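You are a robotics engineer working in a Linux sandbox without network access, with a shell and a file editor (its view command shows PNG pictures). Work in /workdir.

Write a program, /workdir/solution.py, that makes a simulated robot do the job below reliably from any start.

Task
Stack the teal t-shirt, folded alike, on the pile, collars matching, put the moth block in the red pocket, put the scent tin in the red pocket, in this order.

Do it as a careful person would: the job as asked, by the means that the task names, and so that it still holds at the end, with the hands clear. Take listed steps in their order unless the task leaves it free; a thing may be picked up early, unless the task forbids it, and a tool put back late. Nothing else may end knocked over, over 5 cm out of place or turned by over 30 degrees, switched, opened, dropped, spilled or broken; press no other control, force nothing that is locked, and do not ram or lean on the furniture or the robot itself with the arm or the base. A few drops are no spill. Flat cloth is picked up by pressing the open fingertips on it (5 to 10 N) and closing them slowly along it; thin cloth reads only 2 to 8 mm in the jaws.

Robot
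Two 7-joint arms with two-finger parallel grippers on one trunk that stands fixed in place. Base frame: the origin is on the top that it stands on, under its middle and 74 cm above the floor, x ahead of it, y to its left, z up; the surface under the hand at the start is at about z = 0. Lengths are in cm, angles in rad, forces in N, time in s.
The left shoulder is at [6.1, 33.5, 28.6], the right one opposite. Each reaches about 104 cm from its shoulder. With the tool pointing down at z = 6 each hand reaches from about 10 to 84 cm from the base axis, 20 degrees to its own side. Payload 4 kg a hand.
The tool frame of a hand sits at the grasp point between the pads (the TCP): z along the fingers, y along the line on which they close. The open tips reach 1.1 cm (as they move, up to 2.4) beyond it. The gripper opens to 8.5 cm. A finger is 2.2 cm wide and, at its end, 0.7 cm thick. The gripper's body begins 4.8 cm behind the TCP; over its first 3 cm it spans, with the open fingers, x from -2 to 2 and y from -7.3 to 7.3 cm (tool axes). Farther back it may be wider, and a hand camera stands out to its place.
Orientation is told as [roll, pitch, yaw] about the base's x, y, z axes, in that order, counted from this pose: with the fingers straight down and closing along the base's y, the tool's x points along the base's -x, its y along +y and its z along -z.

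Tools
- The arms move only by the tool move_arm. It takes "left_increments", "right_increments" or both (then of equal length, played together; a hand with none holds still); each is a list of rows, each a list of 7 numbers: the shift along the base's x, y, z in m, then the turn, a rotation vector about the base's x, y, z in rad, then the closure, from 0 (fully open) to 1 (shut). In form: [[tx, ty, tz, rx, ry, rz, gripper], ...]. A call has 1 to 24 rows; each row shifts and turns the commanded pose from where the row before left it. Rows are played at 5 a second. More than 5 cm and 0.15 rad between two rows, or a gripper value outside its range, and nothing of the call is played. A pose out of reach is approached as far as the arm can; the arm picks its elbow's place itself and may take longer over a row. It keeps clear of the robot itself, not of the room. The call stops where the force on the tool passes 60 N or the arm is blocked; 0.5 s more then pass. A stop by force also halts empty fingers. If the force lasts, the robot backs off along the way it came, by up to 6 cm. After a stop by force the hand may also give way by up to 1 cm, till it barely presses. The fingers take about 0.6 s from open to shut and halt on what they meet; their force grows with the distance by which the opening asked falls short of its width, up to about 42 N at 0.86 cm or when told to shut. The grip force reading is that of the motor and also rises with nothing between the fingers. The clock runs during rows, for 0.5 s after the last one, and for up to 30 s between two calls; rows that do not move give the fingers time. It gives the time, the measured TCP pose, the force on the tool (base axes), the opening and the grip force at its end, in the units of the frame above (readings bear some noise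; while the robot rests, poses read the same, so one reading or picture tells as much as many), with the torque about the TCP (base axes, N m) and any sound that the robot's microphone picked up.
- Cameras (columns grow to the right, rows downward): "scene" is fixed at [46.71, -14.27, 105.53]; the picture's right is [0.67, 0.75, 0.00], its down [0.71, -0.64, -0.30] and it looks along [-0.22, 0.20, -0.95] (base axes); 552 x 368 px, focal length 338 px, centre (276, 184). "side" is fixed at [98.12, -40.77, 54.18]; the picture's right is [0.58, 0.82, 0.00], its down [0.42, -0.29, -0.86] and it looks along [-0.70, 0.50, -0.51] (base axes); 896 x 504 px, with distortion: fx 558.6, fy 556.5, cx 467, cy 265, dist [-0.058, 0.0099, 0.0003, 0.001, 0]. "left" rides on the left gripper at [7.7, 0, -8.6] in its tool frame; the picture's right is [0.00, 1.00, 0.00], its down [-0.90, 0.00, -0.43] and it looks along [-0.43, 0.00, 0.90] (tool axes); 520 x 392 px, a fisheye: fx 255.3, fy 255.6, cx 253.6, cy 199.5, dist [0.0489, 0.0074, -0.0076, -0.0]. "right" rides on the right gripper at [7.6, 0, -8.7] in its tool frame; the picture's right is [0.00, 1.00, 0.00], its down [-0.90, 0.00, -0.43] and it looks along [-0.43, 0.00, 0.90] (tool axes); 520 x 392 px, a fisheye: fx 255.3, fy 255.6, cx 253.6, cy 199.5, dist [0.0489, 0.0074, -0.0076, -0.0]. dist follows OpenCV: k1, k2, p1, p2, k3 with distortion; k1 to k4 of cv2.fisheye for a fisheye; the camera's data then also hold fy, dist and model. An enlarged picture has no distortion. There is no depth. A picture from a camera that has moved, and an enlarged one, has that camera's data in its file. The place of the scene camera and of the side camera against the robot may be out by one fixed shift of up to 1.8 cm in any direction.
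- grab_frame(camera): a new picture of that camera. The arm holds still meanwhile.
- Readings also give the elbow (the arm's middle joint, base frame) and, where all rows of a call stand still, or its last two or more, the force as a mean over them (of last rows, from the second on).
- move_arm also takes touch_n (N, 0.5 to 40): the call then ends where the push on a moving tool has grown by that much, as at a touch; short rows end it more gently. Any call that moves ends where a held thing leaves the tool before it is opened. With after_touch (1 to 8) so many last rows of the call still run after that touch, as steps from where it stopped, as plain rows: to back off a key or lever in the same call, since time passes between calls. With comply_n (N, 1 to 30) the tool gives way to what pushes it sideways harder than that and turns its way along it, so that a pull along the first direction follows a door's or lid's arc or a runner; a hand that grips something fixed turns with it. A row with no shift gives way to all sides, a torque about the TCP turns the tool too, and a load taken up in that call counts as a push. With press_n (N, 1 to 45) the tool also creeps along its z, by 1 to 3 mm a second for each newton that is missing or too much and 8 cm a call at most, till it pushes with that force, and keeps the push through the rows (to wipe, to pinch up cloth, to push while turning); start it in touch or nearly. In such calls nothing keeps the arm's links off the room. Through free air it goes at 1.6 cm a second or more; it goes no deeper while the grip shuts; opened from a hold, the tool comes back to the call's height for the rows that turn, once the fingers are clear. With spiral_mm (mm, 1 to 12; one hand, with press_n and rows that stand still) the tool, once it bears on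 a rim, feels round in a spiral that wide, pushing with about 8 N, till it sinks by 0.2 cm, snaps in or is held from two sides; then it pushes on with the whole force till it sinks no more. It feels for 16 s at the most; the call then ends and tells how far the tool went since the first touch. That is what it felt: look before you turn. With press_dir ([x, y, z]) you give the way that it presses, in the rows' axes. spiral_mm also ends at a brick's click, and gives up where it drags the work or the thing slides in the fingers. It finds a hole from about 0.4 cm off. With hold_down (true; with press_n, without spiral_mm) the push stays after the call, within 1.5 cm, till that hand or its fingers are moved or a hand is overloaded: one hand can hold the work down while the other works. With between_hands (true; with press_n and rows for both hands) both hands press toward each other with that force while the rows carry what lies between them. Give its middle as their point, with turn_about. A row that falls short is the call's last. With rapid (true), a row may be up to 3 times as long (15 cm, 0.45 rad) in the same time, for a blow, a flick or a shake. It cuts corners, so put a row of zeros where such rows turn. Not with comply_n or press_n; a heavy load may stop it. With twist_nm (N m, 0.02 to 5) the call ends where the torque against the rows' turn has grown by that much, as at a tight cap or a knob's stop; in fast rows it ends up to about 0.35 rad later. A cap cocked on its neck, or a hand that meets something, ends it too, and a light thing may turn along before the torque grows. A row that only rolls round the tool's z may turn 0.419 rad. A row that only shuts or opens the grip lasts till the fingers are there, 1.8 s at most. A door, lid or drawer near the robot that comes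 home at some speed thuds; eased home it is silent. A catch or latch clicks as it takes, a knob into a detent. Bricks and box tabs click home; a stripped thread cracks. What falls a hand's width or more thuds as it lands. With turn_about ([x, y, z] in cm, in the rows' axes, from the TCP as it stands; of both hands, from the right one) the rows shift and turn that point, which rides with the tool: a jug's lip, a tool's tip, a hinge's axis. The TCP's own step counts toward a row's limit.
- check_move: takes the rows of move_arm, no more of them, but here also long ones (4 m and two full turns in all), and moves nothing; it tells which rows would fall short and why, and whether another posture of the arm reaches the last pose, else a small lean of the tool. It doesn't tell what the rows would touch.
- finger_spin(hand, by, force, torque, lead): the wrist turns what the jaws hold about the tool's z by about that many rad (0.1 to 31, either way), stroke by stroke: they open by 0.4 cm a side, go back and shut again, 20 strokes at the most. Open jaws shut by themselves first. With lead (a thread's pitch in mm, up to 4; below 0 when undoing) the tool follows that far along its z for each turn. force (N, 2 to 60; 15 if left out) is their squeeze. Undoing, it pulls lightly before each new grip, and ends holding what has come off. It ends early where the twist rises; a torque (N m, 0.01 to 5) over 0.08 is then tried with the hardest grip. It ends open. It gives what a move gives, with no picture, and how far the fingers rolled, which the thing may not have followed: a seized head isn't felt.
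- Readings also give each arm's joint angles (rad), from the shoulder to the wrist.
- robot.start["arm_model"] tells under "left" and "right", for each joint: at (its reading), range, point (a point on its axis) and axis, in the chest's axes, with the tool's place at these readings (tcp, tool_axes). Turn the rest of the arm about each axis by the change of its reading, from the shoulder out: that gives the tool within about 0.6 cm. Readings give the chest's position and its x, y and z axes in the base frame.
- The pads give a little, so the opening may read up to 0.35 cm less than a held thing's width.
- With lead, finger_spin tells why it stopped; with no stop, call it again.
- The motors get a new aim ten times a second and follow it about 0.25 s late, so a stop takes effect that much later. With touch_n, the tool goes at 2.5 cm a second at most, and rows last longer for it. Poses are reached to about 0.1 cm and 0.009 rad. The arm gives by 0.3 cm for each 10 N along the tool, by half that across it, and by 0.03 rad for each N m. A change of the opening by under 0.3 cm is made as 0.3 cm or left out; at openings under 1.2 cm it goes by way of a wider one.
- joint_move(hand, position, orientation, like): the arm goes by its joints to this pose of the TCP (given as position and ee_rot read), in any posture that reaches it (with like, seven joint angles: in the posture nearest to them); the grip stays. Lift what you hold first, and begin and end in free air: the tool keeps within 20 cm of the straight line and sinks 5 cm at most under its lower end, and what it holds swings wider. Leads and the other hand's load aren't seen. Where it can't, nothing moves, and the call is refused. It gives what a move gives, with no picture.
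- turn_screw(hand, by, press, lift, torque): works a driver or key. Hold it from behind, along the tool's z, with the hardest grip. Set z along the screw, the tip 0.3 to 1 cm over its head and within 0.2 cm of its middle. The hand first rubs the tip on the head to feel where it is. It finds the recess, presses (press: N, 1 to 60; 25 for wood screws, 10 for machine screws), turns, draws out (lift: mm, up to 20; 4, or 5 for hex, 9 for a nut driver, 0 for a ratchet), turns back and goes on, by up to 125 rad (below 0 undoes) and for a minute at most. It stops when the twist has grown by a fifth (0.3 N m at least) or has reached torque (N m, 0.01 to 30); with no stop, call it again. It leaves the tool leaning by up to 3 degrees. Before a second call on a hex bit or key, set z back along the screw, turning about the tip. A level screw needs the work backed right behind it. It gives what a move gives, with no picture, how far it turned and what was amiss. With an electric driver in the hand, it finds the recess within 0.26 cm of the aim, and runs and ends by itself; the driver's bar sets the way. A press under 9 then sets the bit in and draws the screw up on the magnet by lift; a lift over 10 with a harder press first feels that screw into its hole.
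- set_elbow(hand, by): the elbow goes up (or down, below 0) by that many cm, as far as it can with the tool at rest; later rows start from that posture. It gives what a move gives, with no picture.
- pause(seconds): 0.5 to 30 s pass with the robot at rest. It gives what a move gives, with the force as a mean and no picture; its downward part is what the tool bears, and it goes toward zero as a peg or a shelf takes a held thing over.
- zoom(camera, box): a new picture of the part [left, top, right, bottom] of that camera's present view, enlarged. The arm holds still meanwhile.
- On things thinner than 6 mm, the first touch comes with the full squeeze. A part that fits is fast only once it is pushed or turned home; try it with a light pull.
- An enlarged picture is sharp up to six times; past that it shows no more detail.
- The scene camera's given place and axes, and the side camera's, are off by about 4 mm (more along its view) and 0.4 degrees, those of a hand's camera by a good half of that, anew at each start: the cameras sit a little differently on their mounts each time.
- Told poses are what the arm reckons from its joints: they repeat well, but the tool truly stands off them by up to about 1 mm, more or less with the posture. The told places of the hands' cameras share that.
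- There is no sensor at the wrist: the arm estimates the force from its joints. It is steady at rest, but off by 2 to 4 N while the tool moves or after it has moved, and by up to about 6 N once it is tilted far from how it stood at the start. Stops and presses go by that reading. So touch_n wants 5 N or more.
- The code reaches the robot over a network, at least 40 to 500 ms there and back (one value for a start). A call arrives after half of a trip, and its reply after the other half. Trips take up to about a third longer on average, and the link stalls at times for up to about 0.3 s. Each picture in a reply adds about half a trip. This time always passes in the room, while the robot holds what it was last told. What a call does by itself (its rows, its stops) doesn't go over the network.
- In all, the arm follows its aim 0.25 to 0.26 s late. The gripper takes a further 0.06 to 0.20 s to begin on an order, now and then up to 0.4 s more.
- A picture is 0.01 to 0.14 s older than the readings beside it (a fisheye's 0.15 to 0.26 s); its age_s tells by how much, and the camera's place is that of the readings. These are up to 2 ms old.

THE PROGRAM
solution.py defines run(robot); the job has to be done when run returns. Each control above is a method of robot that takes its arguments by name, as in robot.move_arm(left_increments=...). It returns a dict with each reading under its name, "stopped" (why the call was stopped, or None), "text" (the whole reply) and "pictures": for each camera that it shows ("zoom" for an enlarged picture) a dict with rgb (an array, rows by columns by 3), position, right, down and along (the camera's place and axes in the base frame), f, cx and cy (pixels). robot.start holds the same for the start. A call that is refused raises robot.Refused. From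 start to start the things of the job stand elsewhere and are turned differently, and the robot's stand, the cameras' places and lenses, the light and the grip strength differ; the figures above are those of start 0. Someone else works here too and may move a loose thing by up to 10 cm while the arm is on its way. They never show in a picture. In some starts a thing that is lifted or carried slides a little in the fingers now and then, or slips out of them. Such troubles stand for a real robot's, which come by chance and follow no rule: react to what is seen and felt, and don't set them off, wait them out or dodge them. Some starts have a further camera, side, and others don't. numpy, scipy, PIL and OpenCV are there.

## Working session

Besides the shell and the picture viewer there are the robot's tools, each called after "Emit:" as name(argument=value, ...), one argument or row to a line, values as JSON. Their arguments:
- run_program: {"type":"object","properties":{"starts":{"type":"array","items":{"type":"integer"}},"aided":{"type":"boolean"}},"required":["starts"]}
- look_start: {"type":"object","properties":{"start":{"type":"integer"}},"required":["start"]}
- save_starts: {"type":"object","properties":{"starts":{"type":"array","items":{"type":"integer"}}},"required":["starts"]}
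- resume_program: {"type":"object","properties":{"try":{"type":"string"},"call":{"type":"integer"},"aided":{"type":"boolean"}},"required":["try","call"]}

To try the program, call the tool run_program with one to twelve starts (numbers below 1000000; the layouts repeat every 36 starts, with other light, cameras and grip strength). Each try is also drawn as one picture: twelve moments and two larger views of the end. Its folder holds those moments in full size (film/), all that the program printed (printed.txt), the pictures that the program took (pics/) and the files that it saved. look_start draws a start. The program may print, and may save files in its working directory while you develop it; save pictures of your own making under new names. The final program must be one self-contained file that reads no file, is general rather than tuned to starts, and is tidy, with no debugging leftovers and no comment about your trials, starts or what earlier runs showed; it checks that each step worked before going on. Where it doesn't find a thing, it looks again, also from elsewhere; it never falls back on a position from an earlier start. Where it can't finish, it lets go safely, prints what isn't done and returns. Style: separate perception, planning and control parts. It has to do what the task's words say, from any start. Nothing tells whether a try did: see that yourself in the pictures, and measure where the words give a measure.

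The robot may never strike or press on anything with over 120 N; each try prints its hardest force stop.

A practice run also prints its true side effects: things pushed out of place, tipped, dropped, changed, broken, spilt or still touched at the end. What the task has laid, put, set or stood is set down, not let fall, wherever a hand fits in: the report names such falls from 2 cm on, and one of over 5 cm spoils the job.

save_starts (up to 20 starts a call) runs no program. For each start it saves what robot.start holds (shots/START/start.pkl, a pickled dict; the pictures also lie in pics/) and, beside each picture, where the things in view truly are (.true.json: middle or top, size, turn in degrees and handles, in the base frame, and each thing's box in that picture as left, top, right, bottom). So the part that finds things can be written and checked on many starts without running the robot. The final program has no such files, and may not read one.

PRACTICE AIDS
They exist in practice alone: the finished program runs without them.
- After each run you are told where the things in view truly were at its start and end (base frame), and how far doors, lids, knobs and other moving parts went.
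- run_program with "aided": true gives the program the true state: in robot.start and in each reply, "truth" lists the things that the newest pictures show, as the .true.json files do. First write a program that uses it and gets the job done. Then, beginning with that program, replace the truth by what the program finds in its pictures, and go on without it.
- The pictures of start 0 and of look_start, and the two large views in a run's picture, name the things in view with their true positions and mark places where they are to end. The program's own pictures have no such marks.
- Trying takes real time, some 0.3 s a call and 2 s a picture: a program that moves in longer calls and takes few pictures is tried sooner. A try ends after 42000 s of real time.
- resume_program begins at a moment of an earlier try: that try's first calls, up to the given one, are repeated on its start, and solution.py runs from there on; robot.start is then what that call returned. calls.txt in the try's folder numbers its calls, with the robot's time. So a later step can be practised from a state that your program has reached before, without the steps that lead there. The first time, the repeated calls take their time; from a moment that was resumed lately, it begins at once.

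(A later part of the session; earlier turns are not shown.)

View /workdir/tmp/m1.png

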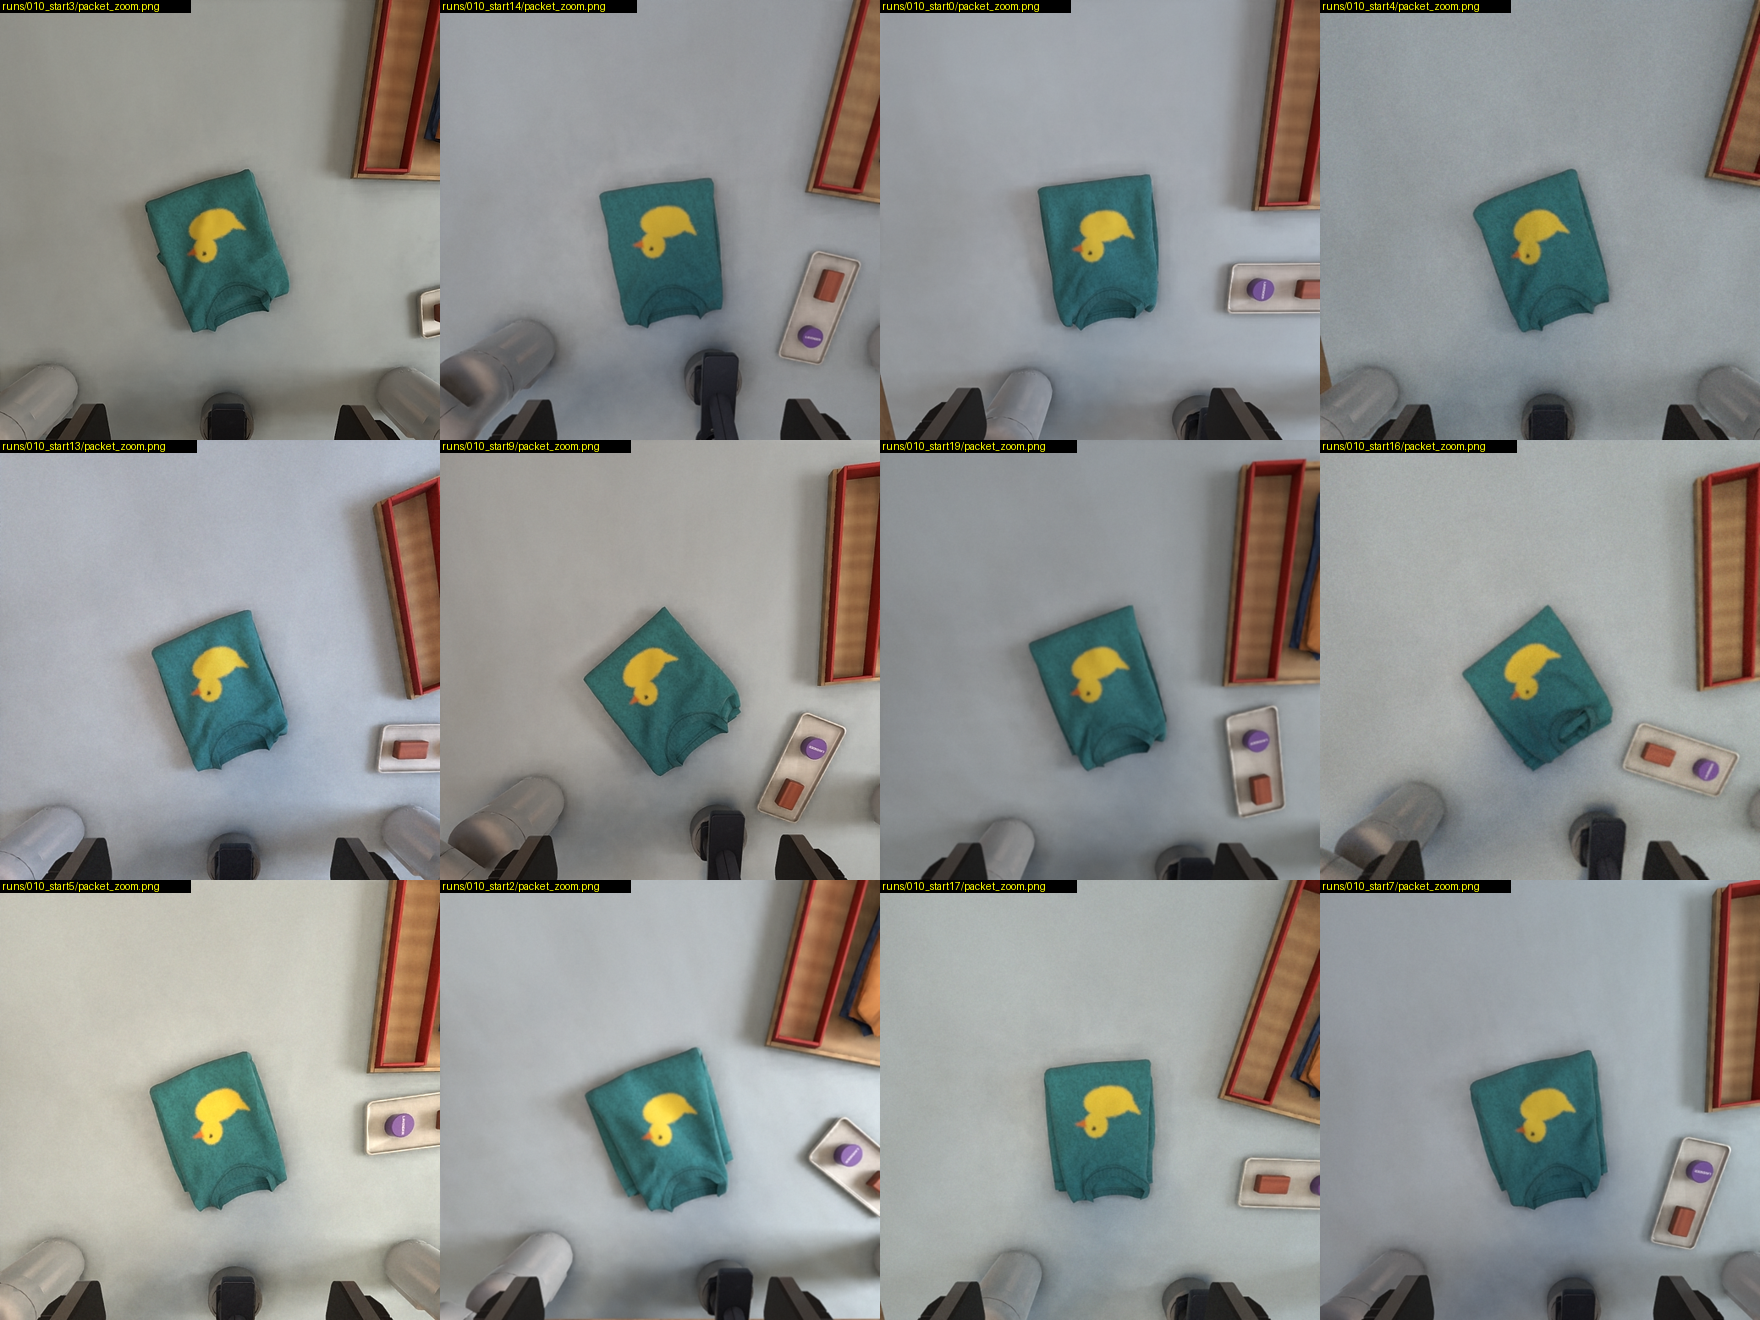

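```bash
cd /workdir; wc -l src/*.py; cat src/0_head.py; cat src/1_perception.py
```

```text
   93 src/0_head.py
  293 src/1_perception.py
  417 src/2_planning.py
  139 src/3_control.py
  403 src/4_job.py
 1345 total
"""Fold the teal t-shirt onto the pile, then put the moth block and the scent tin in the red pocket.

The shirt is shaken out by its cuffs, laid face down by its hem, folded in at both sides and
doubled over with the collar on top. Then it is lifted by its fold and trailed onto the pile.
Lengths are in cm and angles in rad, in the robot's base frame.
"""
from dataclasses import dataclass, field, replace

import cv2
import numpy as np
from scipy.optimize import least_squares
from scipy.spatial.transform import Rotation

HANDS = ('left', 'right')
SIDE = {'left': 1, 'right': -1}
OTHER = {'left': 'right', 'right': 'left'}
SHOULDER = {'left': np.array([6.0, 33.5, 28.6]), 'right': np.array([6.0, -33.5, 28.6])}
UPPER_ARM, FOREARM, WRIST_TO_TIP, TCP_TO_TIP = 42.1, 31.4, 33.35, 2.4
ARM_RADIUS, WRIST_TURN, FULL_GAP = 4.6, 2.88, 8.5

SHIRT_LENGTH, CUFF_SPAN = 43.5, 40.3
PILE_LENGTH, PILE_WIDTH, PILE_TOP = 22.9, 18.9, 4.8
POCKET_SIZE, POCKET_RIM, POCKET_FLOOR = (26.8, 6.8), 3.6, 0.6
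TRAY_SIZE = (28.3, 32.0)
DISH_SIZE, DISH_FLOOR = (19.0, 8.5), 0.4


class Trouble(Exception):
    """A step did not go as planned."""


def unit(direction):
    return np.stack([np.cos(direction), np.sin(direction)], -1)


def angle(vector):
    return np.arctan2(vector[..., 1], vector[..., 0])


def wrap(turn, period=2 * np.pi):
    return (turn + period / 2) % period - period / 2


def perp(vector):
    return np.stack([-vector[..., 1], vector[..., 0]], -1)


def norm(vector):
    return np.linalg.norm(vector, axis=-1)


@dataclass
class Frame:
    """A place on the table with a direction: `along` it, and `across` to its left."""
    origin: np.ndarray
    yaw: float
    length: float = 0.0
    width: float = 0.0

    @property
    def along(self):
        return unit(self.yaw)

    @property
    def across(self):
        return perp(self.along)

    def at(self, along, across=0.0):
        return self.origin + along * self.along + across * self.across

    def local(self, points):
        offset = points - self.origin
        return np.stack([offset @ self.along, offset @ self.across], -1)

    def distance(self, points):
        """How far points lie outside the rectangle centred on the origin (negative inside)."""
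        over = np.abs(self.local(points)) - [self.length / 2, self.width / 2]
        return norm(np.maximum(over, 0)) + np.minimum(over.max(-1), 0)


@dataclass(frozen=True)
class Item:
    name: str
    colour: str
    length: float
    width: float
    height: float
    is_round: bool
    label_width: float


BLOCK = Item('moth block', 'brick', 5.0, 3.0, 2.2, False, 0.0)
TIN = Item('scent tin', 'purple', 3.6, 3.6, 2.4, True, 1.0)


# ----------------------------------------------------------------------------- perception

MAP_CORNER, MAP_SIZE, MAP_SCALE = np.array([-5.0, -85.0]), (95, 165), 5

COLOURS = {
    'teal': lambda r, g, b: (g - r > 0.2 * (g + r) + 0.015) & (b < 1.45 * g),
    'yellow': lambda r, g, b: (g > 0.82 * r) & (g < 1.15 * r) & (b < 0.68 * g) & (g > 0.45),
    'orange': lambda r, g, b: (g > 0.52 * r) & (g < 0.72 * r) & (b < 0.48 * r) & (r > 0.55),
    'red': lambda r, g, b: (g < 0.56 * r) & (np.abs(g - b) < 0.15 * r) & (r > 0.2),
    'brick': lambda r, g, b: (b * r > g * (g + 0.12 * r)) & (g > 0.42 * r) & (g < 0.84 * r) & (b < g) & (r > 0.2),
    'purple': lambda r, g, b: (b > 1.25 * g) & (r > 1.08 * g) & (b > 0.85 * r) & (b > 0.2),
    'table': lambda r, g, b: (r < 1.2 * b) & (r > 0.6 * b) & (np.abs(2 * g - r - b) < 0.2 * g) & (g > 0.45),
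    'dark': lambda r, g, b: (np.maximum(g, b) < 0.36) & (np.abs(g - r) < 0.05),
}


def cell_points(cells):
    return MAP_CORNER + np.asarray(cells, float) / MAP_SCALE


def point_cells(points):
    cells = np.rint((points - MAP_CORNER) * MAP_SCALE).astype(int)
    return tuple(np.clip(cells, 0, np.array(MAP_SIZE) * MAP_SCALE - 1).T)


def morph(mask, operation, size):
    disc = cv2.getStructuringElement(cv2.MORPH_ELLIPSE, (int(size * MAP_SCALE) | 1,) * 2)
    return cv2.morphologyEx(mask.astype(np.uint8), operation, disc) > 0


def outlines(mask, least_area):
    """The outlines of a map's patches as points on the table, largest first."""
    found = cv2.findContours(mask.astype(np.uint8), cv2.RETR_EXTERNAL, cv2.CHAIN_APPROX_NONE)[0]
    found = sorted(found, key=cv2.contourArea, reverse=True)
    return [cell_points(c[:, 0, ::-1]) for c in found if cv2.contourArea(c) > least_area * MAP_SCALE ** 2]


def area(outline):
    return cv2.contourArea(outline.astype(np.float32))


def bounding_frame(outline, near_yaw=None):
    """The smallest rectangle round an outline, pointing along its length or nearest to `near_yaw`."""
    centre, (first, second), degrees = cv2.minAreaRect(outline.astype(np.float32))
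    yaw = np.radians(degrees)
    if near_yaw is None:
        yaw = wrap(yaw if first > second else yaw + np.pi / 2, np.pi)
    else:
        yaw = near_yaw + wrap(yaw - near_yaw, np.pi / 2)
    return Frame(np.array(centre), yaw, np.ptp(outline @ unit(yaw)), np.ptp(outline @ perp(unit(yaw))))


class View:
    """A picture of a hand's fisheye camera, with its colours balanced so that the table is white."""

    def __init__(self, picture):
        self.origin = np.array(picture['position'], float)
        self.axes = np.array([picture[key] for key in ('right', 'down', 'along')], float)
        self.focal = np.array([picture['f'], picture['fy']])
        self.centre = np.array([picture['cx'], picture['cy']]) - 0.5
        self.lens = np.array([1.0, *picture['dist']])[::-1]
        rgb = np.asarray(picture['rgb'], np.float32)
        samples = rgb.reshape(-1, 3)[::7]
        high = samples.max(1)
        pale = samples[(samples.min(1) > 0.68 * high) & (high > 110)]
        white = np.median(pale, 0) if len(pale) > 200 else np.full(3, 200, np.float32)
        self.rgb = cv2.GaussianBlur(rgb / white, (3, 3), 0.6)
        self.maps = {}

    def pixels(self, points):
        local = (points - self.origin) @ self.axes.T
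        radius = norm(local[..., :2]) + 1e-9
        off_axis = np.arctan2(radius, local[..., 2])
        bent = np.where(off_axis < 1.12, off_axis * np.polyval(self.lens, off_axis ** 2), 100.0)
        return self.centre + self.focal * local[..., :2] * (bent / radius)[..., None]

    def onto(self, points, z):
        """Where points in space seem to lie on the level plane at height z."""
        rays = points - self.origin
        return self.origin[:2] + rays[..., :2] * ((z - self.origin[2]) / rays[..., 2:])

    def map(self, z):
        """The picture redrawn as seen from straight above, true for things at height z."""
        if z not in self.maps:
            cells = np.moveaxis(np.indices(np.array(MAP_SIZE) * MAP_SCALE), 0, -1)
            points = np.dstack([cell_points(cells), np.full(cells.shape[:2], z)])
            where = self.pixels(points).astype(np.float32)
            self.maps[z] = cv2.remap(self.rgb, where[..., 0], where[..., 1], cv2.INTER_LINEAR)
        return self.maps[z]

    def mask(self, colour, z):
        return COLOURS[colour](*np.moveaxis(self.map(z), -1, 0))

    def hidden(self, z):
        """What lies outside the picture or behind a gripper."""
        return morph(morph(self.mask('dark', z), cv2.MORPH_OPEN, 1.5), cv2.MORPH_DILATE, 1.0)

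    def sees_whole(self, outline, z):
        return self.hidden(z)[point_cells(outline)].sum() < 5


def find_table_edge(view, axis):
    """Where the table ends ahead (axis 0) or to the left (axis 1), as far as this view shows."""
    top = morph(view.mask('table', 0.0) | view.mask('teal', 0.0), cv2.MORPH_CLOSE, 1.5)
    outline = outlines(morph(top, cv2.MORPH_OPEN, 3.0), 100)[0]
    sideways = outline[:, 1 - axis] - view.origin[1 - axis]
    bands = [outline[np.abs(sideways - offset) < 1, axis] for offset in range(-16, 17, 4)]
    return float(np.median([band.max() for band in bands if len(band)]))


def find_pile(view):
    """The top shirt of the pile, pointing from its collar, at the robot's end, to its fold."""
    z = PILE_TOP - 0.6
    red, _, blue = np.moveaxis(view.map(z), -1, 0)
    orange = view.mask('orange', z)
    core = morph(orange, cv2.MORPH_OPEN, 6.0)
    if not core.any():
        return None
    paleness = blue / (red + 1e-6)
    for limit in np.percentile(paleness[core], (40, 15, 3)) + 0.06:
        mask = morph(orange & (paleness < limit), cv2.MORPH_CLOSE, 0.6)
        body = morph(morph(mask, cv2.MORPH_OPEN, 5.0), cv2.MORPH_DILATE, 2.5)
        for outline in outlines(morph(mask & body, cv2.MORPH_OPEN, 1.0), 200):
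            pile = bounding_frame(outline)
            if 19 < pile.length < 25 and 15 < pile.width < 21 and area(outline) > 0.8 * pile.length * pile.width:
                return Frame(pile.at(-0.3), pile.yaw, PILE_LENGTH, PILE_WIDTH)
    return None


def find_pocket(view):
    red = view.mask('red', POCKET_RIM)
    for outline in outlines(morph(red, cv2.MORPH_CLOSE, 7.0), 80):
        pocket = bounding_frame(outline)
        if abs(pocket.length - POCKET_SIZE[0]) < 3.5 and abs(pocket.width - POCKET_SIZE[1]) < 2.5:
            return pocket
    return None


def find_pocket_by_end(view, near_yaw):
    """The pocket, from a view that shows no more than its far part."""
    for outline in outlines(morph(view.mask('red', POCKET_RIM), cv2.MORPH_CLOSE, 7.0), 60):
        part = bounding_frame(outline, near_yaw)
        end = part.at(part.length / 2)
        if abs(part.width - POCKET_SIZE[1]) < 2 and not view.hidden(POCKET_RIM)[point_cells(end + part.along)]:
            return Frame(end - POCKET_SIZE[0] / 2 * part.along, part.yaw, *POCKET_SIZE)
    return None


def solid_points(item, place, floor):
    """Points whose hull is the item, standing at `place` on a surface at height `floor`."""
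    if item.is_round:
        ring = place.origin + item.width / 2 * unit(np.linspace(0, 2 * np.pi, 24, endpoint=False))
    else:
        ring = np.array([place.at(a * item.length / 2, b * item.width / 2) for a in (-1, 1) for b in (-1, 1)])
    return np.vstack([np.c_[ring, np.full(len(ring), z)] for z in (floor, floor + item.height)])


def find_item(view, item, floor, allowed):
    """The item's place, found by fitting its solid shape to patches of its colour where `allowed`."""
    z = floor + item.height / 2
    directions = unit(np.linspace(0, 2 * np.pi, 24, endpoint=False))
    mask = morph(morph(view.mask(item.colour, z), cv2.MORPH_OPEN, 0.6), cv2.MORPH_CLOSE, item.label_width)
    mask &= morph(morph(mask, cv2.MORPH_OPEN, 1.8), cv2.MORPH_DILATE, 1.0)
    best, least_error = None, 0.45
    for outline in outlines(mask, 0.5 * item.length * item.width):
        rough = bounding_frame(outline)
        if rough.length > 2.5 * item.length or not allowed(rough.origin) or not view.sees_whole(outline, z):
            continue
        extents = (outline @ directions.T).max(0)

        def misfit(guess):
            shape = view.onto(solid_points(item, Frame(guess[:2], guess[2]), floor), z)
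            return (shape @ directions.T).max(0) + guess[3] - extents

        for turn in (0.0, np.pi / 2):
            fit = least_squares(misfit, [*rough.origin, rough.yaw + turn, 0.0],
                                bounds=([-np.inf] * 3 + [-0.4], [np.inf] * 3 + [0.3]))
            error = np.sqrt(np.mean(fit.fun ** 2))
            if error < least_error:
                best, least_error = Frame(fit.x[:2], fit.x[2], item.length, item.width), error
    return best


def shirt_mask(view, z):
    return morph(view.mask('teal', z), cv2.MORPH_OPEN, 0.5)


def find_shirt(view, z):
    """The teal shirt's outline, with its yellow print counted in."""
    teal = shirt_mask(view, z)
    printed = morph(view.mask('yellow', z), cv2.MORPH_OPEN, 1.0) & morph(teal, cv2.MORPH_DILATE, 6.0)
    found = outlines(teal | (morph(teal | printed, cv2.MORPH_CLOSE, 1.5) & morph(printed, cv2.MORPH_DILATE, 2.0)), 80)
    return found[0] if found else None


def print_area(view, outline, z):
    """How much of the print on the shirt's front shows, in square cm."""
    inside = np.zeros(view.map(z).shape[:2], np.uint8)
    cv2.fillPoly(inside, [np.stack(point_cells(outline)[::-1], -1).astype(np.int32)], 1)
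    return (view.mask('yellow', z) & (inside > 0)).sum() / MAP_SCALE ** 2


def find_corners(outline, favoured):
    """Two corners of the cloth that lie far apart and towards the `favoured` side, the right one first."""
    spans = norm(outline[:, None] - outline[None])
    bonus = 0.7 * outline @ favoured
    pair = np.unravel_index((spans + bonus + bonus[:, None]).argmax(), spans.shape)
    corners = [Frame(outline[index], angle(outline[spans[index] < 3.0].mean(0) - outline[index])) for index in pair]
    return sorted(corners, key=lambda corner: corner.origin.sum())


def fit_edge(points):
    """Offset, slope and scatter of a nearly level run of points (position, height)."""
    slope, offset = np.polyfit(points[:, 0], points[:, 1], 1)
    misses = np.abs(points[:, 1] - offset - slope * points[:, 0])
    kept = points[misses <= np.percentile(misses, 80)]
    slope, offset = np.polyfit(kept[:, 0], kept[:, 1], 1)
    return offset, slope, misses.std()


def side_edges(outline, frame, first, last):
    """The left and right edges of the outline between two stations along a frame."""
    local = frame.local(outline)
    stations = np.arange(first, last, 0.5)
    cuts = [(station, local[np.abs(local[:, 0] - station) < 0.3, 1]) for station in stations]
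    cuts = [(station, cut.max(), cut.min()) for station, cut in cuts if len(cut)]
    return np.array(cuts).reshape(-1, 3)


def find_hem(outline, near_yaw, depth):
    """The straight end of a lying shirt whose sides run straight for `depth`, pointing to its collar."""
    hem = Frame(outline.mean(0), near_yaw)
    for _ in range(3):
        local = hem.local(outline)
        edges = side_edges(outline, hem, local[:, 0].min() + 4, local[:, 0].min() + depth)
        if len(edges) < 10:
            return None
        offset, slope, _ = fit_edge(np.c_[edges[:, 0], edges[:, 1:].mean(1)])
        hem = Frame(hem.at(0, offset), hem.yaw + np.arctan(slope), width=np.median(edges[:, 1] - edges[:, 2]))
    local = hem.local(outline)
    end = local[(local[:, 0] < local[:, 0].min() + 5) & (np.abs(local[:, 1]) < hem.width / 2 - 2.5)]
    if len(end) < 20 or np.ptp(end[:, 1]) < hem.width - 7:
        return None
    offset, slope, scatter = fit_edge(end[:, ::-1])
    if abs(slope) > 0.25 or scatter > 0.7:
        return None
    return Frame(hem.at(offset), hem.yaw, local[:, 0].max() - offset, hem.width)


def find_packet(outline, near_yaw):
    """The doubled shirt, pointing from its collar's tips to its fold."""
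    fold = find_hem(outline, near_yaw + np.pi, 17)
    return fold and replace(fold, origin=fold.at(fold.length), yaw=fold.yaw - np.pi)


def extreme_point(outline, direction):
    return outline[np.argmax(outline @ unit(direction))]


def corner_of(outline, frame, end, side):
    """The corner at the frame's back (end -1) or front (end 1), on its left (side 1) or right."""
    return extreme_point(outline, frame.yaw + side * (np.pi / 2 - end * 0.65))


def find_fault(view, pile):
    """What is wrong with the way that the shirt lies on the pile, if anything."""
    z = PILE_TOP + 0.8
    outline = find_shirt(view, z)
    if outline is None:
        return 'it is not on the pile'
    local = pile.local(outline)
    overhang = np.array([-local.min(0), local.max(0)]) - [pile.length / 2, pile.width / 2]
    if np.abs(overhang).max() > 2.4 or np.abs(overhang.sum(0)).max() > 2.4:
        return 'its edges do not match those of the pile'
    edges = np.abs(side_edges(outline, pile, -7, 9)[:, 1:])
    box = bounding_frame(outline)
    if (edges.max(0) - np.median(edges, 0)).max() > 1.5 or area(outline) < 0.8 * box.length * box.width:
        return 'it is not square'
    if print_area(view, outline, z) < 10:
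        return 'its front is not on top'
    return None


def still_there(view, outline, point, z):
    """Whether the cloth round a point still lies as its outline says."""
    offsets = np.stack(np.meshgrid(*[np.arange(-3, 3.1, 0.5)] * 2), -1).reshape(-1, 2)
    probes = point + offsets[norm(offsets) <= 3]
    depth = np.array([cv2.pointPolygonTest(outline.astype(np.float32), tuple(p.tolist()), True) for p in probes])
    cells = point_cells(probes)
    telling = (np.abs(depth) > 0.9) & ~view.hidden(z)[cells]
    return not telling.any() or np.mean((shirt_mask(view, z)[cells] != (depth > 0))[telling]) < 0.2
```

```bash
cd /workdir; cat src/2_planning.py
```

```text
# ------------------------------------------------------------------------------- planning

LEANS = np.array(sorted(np.arange(-1.0, 1.4, 0.02), key=abs))
UPRIGHT = np.zeros(2)
SHIRT_SHAPE = ((-4.5, 15), (0, 16), (21, 16), (23, 20.5), (31, 22), (36, 18), (SHIRT_LENGTH, 6))
SLEEVE_STATION = 28.0
MAST = Frame(np.array([2.0, 0.0]), 0.0, 4.2, 4.2)
SLANT = 0.6
TUNE = dict(hem=(8.8, 9.3), sleeve=(8.7, 9.7), hemward=(1.0, 0.0), bite=2.7, inset=0.9, spread=2.0, fold_bite=2.8, fold_inset=1.8,
            fold_sweep=2.0, fold_lift=0.8, fold_spread=0.3)


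@dataclass
class Pose:
    """A hand: where its shut fingertips are, the heading of its camera side, the lean of its
    fingers (a level vector as long as the angle, pointing where the tips do) and its opening."""
    xy: np.ndarray
    z: float
    heading: float
    lean: np.ndarray = field(default_factory=lambda: UPRIGHT)
    gap: float = 0.0

    def but(self, **changes):
        return replace(self, **changes)

    def moved(self, shift=0.0, rise=0.0, **changes):
        return replace(self, xy=self.xy + shift, z=self.z + rise, **changes)

    def towards(self, other, share):
        return Pose(**{key: value + (getattr(other, key) - value) * share for key, value in vars(self).items()})

    @property
    def rotation(self):
        return leaning(self.lean) * Rotation.from_euler('z', self.heading + np.pi)

    @property
    def tcp(self):
        return np.r_[self.xy, self.z] + TCP_TO_TIP * self.rotation.apply([0, 0, 1])


@dataclass
class Pinch:
    """An open hand on the cloth, and its slide while it shuts, which keeps one finger in place."""
    pose: Pose
    slide: np.ndarray


@dataclass
class Table:
    far: float
    left: float
    obstacles: list

    def room(self, points):
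        """How far points are from obstacles; cloth may lie somewhat nearer to the table's edges."""
        edges = [self.far + 2 - points[..., 0], self.left + 2 - points[..., 1]]
        return np.min(edges + [obstacle.distance(points) for obstacle in self.obstacles], 0)


def leaning(lean):
    return Rotation.from_rotvec([lean[1], -lean[0], 0])


def bearing(hand, xy):
    return angle(xy - SHOULDER[hand][:2])


def within_reach(hand, xy, z, lean):
    """Whether the arm, with its elbow up, reaches these fingertip places with room to spare."""
    tilt = norm(lean)
    level = np.sinc(tilt / np.pi)[..., None] * lean
    out = xy - WRIST_TO_TIP * level - SHOULDER[hand][:2]
    up = z + WRIST_TO_TIP * np.cos(tilt) - SHOULDER[hand][2]
    radius = norm(out) + 1e-6
    span = np.hypot(radius, up)
    bend = np.arccos(np.clip((span ** 2 + FOREARM ** 2 - UPPER_ARM ** 2) / (2 * span * FOREARM), -1, 1))
    pitch = np.arctan2(up, radius) - bend
    wrist = np.cos(pitch) * (out * level).sum(-1) / radius - np.sin(pitch) * np.cos(tilt)
    return (span > 26.3) & (span < 71.5) & (radius > 14) & (wrist > np.cos(1.9))


def least_lean(hand, xy, z, axis, base=UPRIGHT):
    """The smallest lean along `axis`, on top of `base`, that brings a place within reach."""
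    fits = within_reach(hand, xy[..., None, :], z, base + LEANS[:, None] * axis[..., None, :])
    return np.where(fits.any(-1), LEANS[fits.argmax(-1)], np.inf)


def reaching(hand, pose, axis=None):
    """The pose with as much more lean as the arm needs (along `axis` if that serves, else outward),
    and turned no farther than the wrist can."""
    for way in ([] if axis is None else [axis]) + [unit(bearing(hand, pose.xy))]:
        amount = least_lean(hand, pose.xy, pose.z, way, pose.lean)
        if np.isfinite(amount):
            lean = pose.lean + amount * way
            out = bearing(hand, pose.xy - WRIST_TO_TIP * np.sinc(norm(lean) / np.pi) * lean)
            return pose.but(lean=lean, heading=np.clip(pose.heading, out - WRIST_TURN, out + WRIST_TURN))
    raise Trouble(f'the {hand} hand cannot reach {np.round(pose.xy)}')


def look_pose(hand, xy, z):
    return reaching(hand, Pose(np.asarray(xy, float) - [5, 0], z, 0.0, np.array([0.12, 0]), FULL_GAP))


def plan_pinch(hand, anchor, inward, gap, near_heading):
    """A pinch with one finger on `anchor` and the other closing on it in the direction `inward`.

    The hand leans only about its closing line, so that both fingertips bear on the table."""
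    heading = near_heading + wrap(inward + np.pi / 2 - near_heading, np.pi)
    heading = bearing(hand, anchor) + wrap(heading - bearing(hand, anchor))
    pose = Pose(anchor - unit(inward) * gap / 2, 0.5, heading, gap=gap)
    return Pinch(reaching(hand, pose, unit(heading)), unit(inward) * (gap / 2 - 0.25))


def plan_corner_pinches(right, left):
    """Pinches just inside two corners of a heap, closing along the line between them where the arms allow."""
    line = angle(left.origin - right.origin)
    pinches = {}
    for hand, corner, depth in (('right', right, 1.8), ('left', left, 2.2)):
        point = corner.at(depth)
        heading = line - np.pi / 2 if within_reach(hand, point, 0.5, UPRIGHT) else bearing(hand, point)
        pinches[hand] = plan_plain_pinch(hand, point, heading, corner.along)
    return pinches


def plan_plain_pinch(hand, point, heading, inward):
    pose = reaching(hand, Pose(point - 0.3 * inward, 0.5, heading, gap=4.0), unit(heading))
    return Pinch(pose, 0.6 * inward)


def plan_single_pinch(outline, table, favoured):
    """One hand and its pinch at an end of the cloth, towards the `favoured` side and clear of other things."""
    offsets = outline - outline.mean(0)
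    inward = -offsets / norm(offsets)[:, None]
    points = outline + 1.8 * inward
    best = np.argmax(3 * np.minimum(table.room(points), 4) + 0.3 * norm(offsets) + offsets @ favoured)
    hand = 'left' if points[best, 1] > -20 else 'right'
    return {hand: plan_plain_pinch(hand, points[best], bearing(hand, points[best]), inward[best])}


def plan_hem_pinches(outline, hem):
    is_far = abs(wrap(hem.yaw)) > 1.8
    facing = wrap(hem.yaw + np.pi * is_far)
    pinches = {}
    for hand in HANDS:
        side = SIDE[OTHER[hand] if is_far else hand]
        anchor = corner_of(outline, hem, -1, side) + 2.2 * hem.along - 1.6 * side * hem.across
        pinches[hand] = plan_pinch(hand, anchor, hem.yaw, 3.2, facing - np.copysign(np.pi / 2, facing))
    return pinches


def plan_side_pinches(outline, shirt, side):
    """The right hand takes the hem's corner on this side of the shirt, the left hand the sleeve."""
    inward = shirt.yaw - side * np.pi / 2
    corner = corner_of(outline, shirt, -1, side) + 2.2 * shirt.along + 2.2 * unit(inward)
    sleeve = side_edges(outline, shirt, SLEEVE_STATION - 1, SLEEVE_STATION + 1.1)[:, 1 if side > 0 else 2]
    reach = np.abs(sleeve).mean()
    return {'right': plan_pinch('right', corner, inward, 3.4, shirt.yaw),
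            'left': plan_pinch('left', shirt.at(SLEEVE_STATION, side * (reach - 2.6)), inward, 3.8, shirt.yaw)}


def plan_shoulder_pinches(outline, strip):
    pinches = {}
    for hand, side in SIDE.items():
        outward = strip.yaw + side * SLANT
        corner = corner_of(outline, strip, 1, side)
        anchor = corner - TUNE['bite'] * unit(outward) - TUNE['inset'] * side * strip.across
        pinches[hand] = plan_pinch(hand, anchor, outward + np.pi, TUNE['bite'] + 1.5, outward + side * np.pi / 2)
    return pinches


def plan_fold_pinches(outline, packet, bite):
    pinches = {}
    for hand, side in SIDE.items():
        anchor = corner_of(outline, packet, 1, side) - bite * packet.along - TUNE['fold_inset'] * side * packet.across
        pinches[hand] = plan_pinch(hand, anchor, packet.yaw + np.pi, bite + 2.0, packet.yaw + side * np.pi / 2)
    return pinches


def abreast(held, middle, facing, span, z, turn):
    """Both hands side by side, facing one way, each turned by `turn` from its pose in `held`."""
    return {hand: reaching(hand, Pose(middle + side * span / 2 * perp(unit(facing)), z, held[hand].heading + turn))
            for hand, side in SIDE.items()}


def stance(held):
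    """The middle of two hands, the way that they face, and their span."""
    line = held['left'].xy - held['right'].xy
    return (held['left'].xy + held['right'].xy) / 2, angle(perp(-line)), norm(line)


def choose_lane(table):
    """The right end of a clear lane across the table."""
    x = min(table.far - 25, 46.0)
    y = next((y for y in range(-12, 20) if table.room(np.array([[x - 13, y + 8], [x + 4, y + 8]])).min() > 5), 0)
    return np.array([x, y], float)


def plan_hoist(held, place, span, z):
    """Lift the shirt and hold it over a place, across the lane, with the left hand farther out."""
    middle, facing, width = stance(held)
    turn = -np.pi / 2 - facing
    return [{hand: reaching(hand, pose.but(z=10.0)) for hand, pose in held.items()},
            abreast(held, (middle + place) / 2, facing + 0.3 * turn, (width + span) / 2, z - 2, 0.3 * turn),
            abreast(held, place, -np.pi / 2, span, z, turn)]


def plan_drag(held, shift):
    """Draw the hanging shirt along the lane (leftward if `shift` is positive) while letting it down."""
    middle, facing, span = stance(held)
    stops = [abreast(held, middle + [0, 0.12 * shift], facing, span, held['left'].z - 7, 0),
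             abreast(held, middle + [0, shift], facing, min(span - 1, 38), 3, 0)]
    stops[-1]['right'] = reaching('right', stops[-1]['right'].but(lean=np.array([0, 0.35 * (shift > 0)])))
    return stops


def plan_trail(hand, held, table):
    """Lift the shirt clear with one hand and trail it out leftward along the lane."""
    first = choose_lane(table) + [-6, 4]
    last = np.array([first[0], min(first[1] + (54 if hand == 'left' else 42), table.left - 5)])
    stops = ((held.xy, 46), (first, 55), (0.93 * first + 0.07 * last, 46), (0.1 * first + 0.9 * last, 4), (last, 1.5))
    return [{hand: reaching(hand, Pose(xy, z, bearing(hand, xy)))} for xy, z in stops]


def arm_line(hand, xy, z, lean):
    """Points along the arm, from its shoulder to the hand, with the elbow up."""
    tilt = norm(lean)
    tip = np.c_[xy, np.full(len(xy), z)]
    wrist = tip + WRIST_TO_TIP * np.c_[-np.sinc(tilt / np.pi)[:, None] * lean, np.cos(tilt)]
    span = norm(wrist - SHOULDER[hand])[:, None]
    out = (wrist - SHOULDER[hand]) / span
    up = np.array([0, 0, 1]) - out[:, 2:] * out
    part = (span ** 2 + UPPER_ARM ** 2 - FOREARM ** 2) / (2 * span)
    elbow = SHOULDER[hand] + part * out + np.sqrt(np.maximum(UPPER_ARM ** 2 - part ** 2, 0)) * up / norm(up)[:, None]
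    joints = [np.broadcast_to(SHOULDER[hand], tip.shape), elbow, wrist, (wrist + tip) / 2]
    return np.stack([a + (b - a) * share for a, b in zip(joints, joints[1:]) for share in np.linspace(0, 1, 7)], 1)


def strain(grips):
    """How awkward it is for both hands to be at their places at once, each leaning along its axis."""
    cost, lines = 0.0, {}
    for hand, (xy, axis) in grips.items():
        lean = np.clip(least_lean(hand, xy, 0.5, axis), -1.5, 1.5)
        cost += lean ** 2 + 0.5 * np.maximum(15.5 - norm(xy - SHOULDER[OTHER[hand]][:2]), 0) ** 2
        lines[hand] = arm_line(hand, xy, 3.0, lean[:, None] * axis)
    between = norm(lines['left'][:, :, None] - lines['right'][:, None]).min((1, 2)) - 2 * ARM_RADIUS
    mast = np.min([MAST.distance(line[..., :2]).min(1) for line in lines.values()], 0) - ARM_RADIUS
    return cost + 0.02 * np.maximum(5 - np.minimum(between, mast), 0) ** 2


def choose_folding_site(table):
    """Where the hem's middle is to lie, and the shirt's direction: in the clear and in easy reach."""
    grid = np.meshgrid(np.arange(16, 38.0), np.arange(-8, 28.0), np.arange(0, 0.75, 0.1))
    x, y, yaw = (values.ravel() for values in grid)
    sites = Frame(np.c_[x, y], yaw)
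    room = np.min([table.room(sites.at(a, share * np.interp(a, *zip(*SHIRT_SHAPE))))
                   for a in np.linspace(SHIRT_SHAPE[0][0], SHIRT_LENGTH, 13) for share in np.linspace(-1, 1, 7)], 0)
    clear = room > min(3.0, room.max() - 1.0)
    sites, room = Frame(sites.origin[clear], yaw[clear]), room[clear]
    cost = np.maximum(3.5 - room, 0) ** 2 - 0.002 * np.minimum(room, 6)
    cost += 0.1 * (sites.yaw - 0.3) ** 2 + 1e-4 * (sites.origin[:, 1] - 2) ** 2
    hem = {hand: sites.at(-1, side * 14.5) for hand, side in SIDE.items()}
    cost += 0.3 * strain({hand: (xy, unit(bearing(hand, xy))) for hand, xy in hem.items()})
    for side in SIDE.values():
        cost += strain({'right': (sites.at(2, side * 15), sites.along),
                        'left': (sites.at(SLEEVE_STATION, side * 19.5), sites.along)})
    cost += strain({hand: (sites.at(40.5, side * 8.5), perp(unit(sites.yaw + side * SLANT)))
                    for hand, side in SIDE.items()})
    cost += 3 * np.maximum(sites.yaw + np.pi / 2 - SLANT - bearing('left', sites.at(-3, 9)) - 2.6, 0) ** 2
    best = cost.argmin()
    return Frame(sites.origin[best], sites.yaw[best])


def plan_lay_flat(held, hem, site):
    """Lift the shirt by its hem, turn it to the site and draw it back, so that it trails out flat."""
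    middle, facing, span = stance(held)
    turn = wrap(site.yaw - facing)
    above = (middle + 12 * hem.along) * 0.6 + site.at(46) * 0.4
    lift = [abreast(held, middle + 8 * hem.along, facing, span, 18, 0),
            abreast(held, above, facing + turn / 2, span + 0.5, 44, turn / 2),
            abreast(held, site.at(48), site.yaw, span + 1, 45, turn)]
    lay = [abreast(held, site.at(station), site.yaw, span + stretch, z, turn)
           for station, z, stretch in ((44, 38, 1), (26, 20, 1), (6, 3, 0.5), (2, 0.7, 0))]
    return lift, lay


def plan_side_fold(held, shirt, side):
    """Arcs that turn one side of the shirt over. The second side ends higher, so as not to disturb the first.

    The shoulders are folded a little narrower than the hem, since they spread again while the shirt hangs."""
    second = int(side > 0)
    mirrors = {'right': TUNE['hem'][second], 'left': TUNE['sleeve'][second]}
    hemward = {'right': 0.0, 'left': TUNE['hemward'][second]}
    end = 2.4 if second else 1.1
    stops = []
    for phase in np.linspace(0, np.pi, 7)[1:]:
        stops.append({})
        for hand, pose in held.items():
            radius = side * shirt.local(pose.xy)[1] - mirrors[hand]
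            shift = -(side * radius * shirt.across + hemward[hand] / 2 * shirt.along) * (1 - np.cos(phase))
            rise = max(0.8 * radius, 2.5) * np.sin(phase) + end * phase / np.pi
            stops[-1][hand] = reaching(hand, pose.moved(shift, rise))
    return stops


def sweeping(hand, pose, way, sweep, lift=0.0):
    """A release in which the hand opens towards the cloth's free edge and strokes the pinched tuck flat."""
    return [reaching(hand, pose.moved(way * shift, lift + rise, gap=5.0))
            for shift, rise in ((2.3, 0), (2.3 + sweep, 0.3), (3.0 + sweep, 7))]


def plan_fold_release(hand, pose, frame):
    """As the fingers open they rise clear of the packet, the more so if they lean, lest they drag it along."""
    dip = 2.5 * abs(pose.lean @ frame.along) + 1.1 * abs(pose.lean @ frame.across)
    return sweeping(hand, pose, frame.along, TUNE['fold_sweep'], TUNE['fold_lift'] + dip)


def by_shoulders(held, middle, facing, z, bend):
    """Both hands at the shoulders of the folded strip, turned so that the cloth leaves them untwisted.

    `bend` goes from -1 (the strip lies behind them) by 0 (it hangs) to 1 (it lies ahead)."""
    span = stance(held)[2] + 0.6 + (TUNE['spread'] - 0.6) * max(bend, 0)
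    poses = {}
    for hand, side in SIDE.items():
        xy = middle + side * span / 2 * perp(unit(facing))
        heading = facing + side * (np.pi / 2 - bend * SLANT)
        hanging = SLANT * unit(facing - side * np.pi / 2)
        lying = UPRIGHT if bend > 0 else held[hand].lean
        poses[hand] = reaching(hand, Pose(xy, z, heading, hanging + abs(bend) * (lying - hanging)))
    return poses


def plan_doubling(held, strip):
    """Carry the shoulders over to the hem's end, so that the strip doubles into a packet as long as the pile."""
    start, across = strip.local(stance(held)[0])
    fold = strip.length - PILE_LENGTH - 0.9
    end = fold - PILE_LENGTH + strip.length - start - 2.4
    top = 0.85 * (start - fold)
    skew = wrap(stance(held)[1] - strip.yaw)
    stops = ((start - 2, 6, -0.7), (start - 9, 0.7 * top, -0.3), (fold + 1, top, 0), (fold - 7, 0.75 * top, 0.3),
             (end + 2.5, 5.0, 0.8), (end, 1.4, 1))
    return [by_shoulders(held, strip.at(station, across), strip.yaw - bend * skew, z, bend)
            for station, z, bend in stops]


def by_fold(held, packet, frame, station, z):
    """Both hands as they hold the packet's fold, brought to a station along a frame."""
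    grip = packet.local(stance(held)[0])[0]
    poses = {}
    for hand, side in SIDE.items():
        along, across = packet.local(held[hand].xy)
        xy = frame.at(station + along - grip, across + TUNE['fold_spread'] * side)
        poses[hand] = reaching(hand, Pose(xy, z, frame.yaw + side * np.pi / 2))
    return poses


def plan_packet_lift(held, packet):
    hang = packet.local(stance(held)[0])[0]
    return [by_fold(held, packet, packet, hang - back, z)
            for back, z in ((1.5, 5), (7, 13), (10, hang + PILE_TOP + 3))]


def plan_stacking(held, packet, pile):
    """Hang the packet before the pile's collar end, then trail it out towards the far edge."""
    hang = packet.local(stance(held)[0])[0]
    collar_end = replace(pile, origin=pile.at(0.5 - packet.length / 2, -0.1))
    stops = ((-3.5, hang + 2.5), (-1, hang - 1.2), (4.5, hang - 4), (hang - 6, 6.5), (hang - 2.5, 3.2), (hang, 2.0))
    return [by_fold(held, packet, collar_end, station, PILE_TOP + z) for station, z in stops]


def plan_pats(pile):
    """Straight down and up again with the open fingertips, all over the stacked shirt."""
    poses = []
    for side in SIDE.values():
        for station in (8.8, 4.8, 0.8, -3.2, -7.7)[::side]:
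            down = Pose(pile.at(station, side * 4.2), PILE_TOP + 0.7, pile.yaw, gap=5.0)
            up = reaching('right', down.moved(rise=4.8), pile.along)
            poses += [up, up, down.but(lean=up.lean), down.but(lean=up.lean), up, up]
    return poses


def plan_collar_pinch(outline, pile):
    """The right hand on the stacked shirt's collar, where the hem does not lie under it."""
    tip = pile.local(corner_of(outline, pile, -1, -0.4))
    point = pile.at(*np.clip(tip + [3.0, 0], [-9, -7], [9, 7]))
    return {'right': plan_plain_pinch('right', point, pile.yaw, pile.across)}


def choose_stations(pocket, taken):
    """Places along the pocket, those first that are well clear of what already lies in it."""
    return sorted((3.0, -6.0, 7.5), key=lambda at: -min([6.0] + [norm(pocket.at(at) - xy) for xy in taken]))


def plan_grasp(item, place, floor):
    """The right hand round an item, closing along its length and leaning as little as it can."""
    outward = bearing('right', place.origin)
    headings = outward + (np.array([0, 0.3, -0.3, 0.6, -0.6]) if item.is_round
                          else wrap(place.yaw + np.array([1, -1]) * np.pi / 2 - outward))
    leans = least_lean('right', np.tile(place.origin, (len(headings), 1)), 1.0, unit(headings))
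    best = np.argmin(np.abs(leans) + 0.05 * np.abs(headings - outward))
    if not np.isfinite(leans[best]):
        raise Trouble(f'the {item.name} is out of reach')
    z = floor + 0.3 + 1.1 * abs(np.sin(leans[best]))
    return Pose(place.origin, z, headings[best], leans[best] * unit(headings[best]), item.length + 2.0)


def plan_delivery(held, floor, pocket, pile, station):
    """The way from a grasp to just over the pocket, entering by its near end, and the pose to let go in."""
    away = pocket.across * -np.sign(pocket.local(pile.origin)[1])
    lean = held.lean @ unit(held.heading)
    heading = angle(away if lean < 0.05 else -away)
    down = Pose(pocket.at(station), held.z - floor + POCKET_FLOOR, heading, lean * unit(heading), held.gap)
    low, high = held.but(z=held.z + 2.5), down.moved(rise=POCKET_RIM + 1.0)
    gate = high.but(xy=pocket.at(-pocket.length / 2 - 6))
    way = [low.towards(gate, share).but(z=high.z) for share in np.linspace(0.25, 1, 4)]
    return [reaching('right', pose) for pose in [low, *way, high]], down
```

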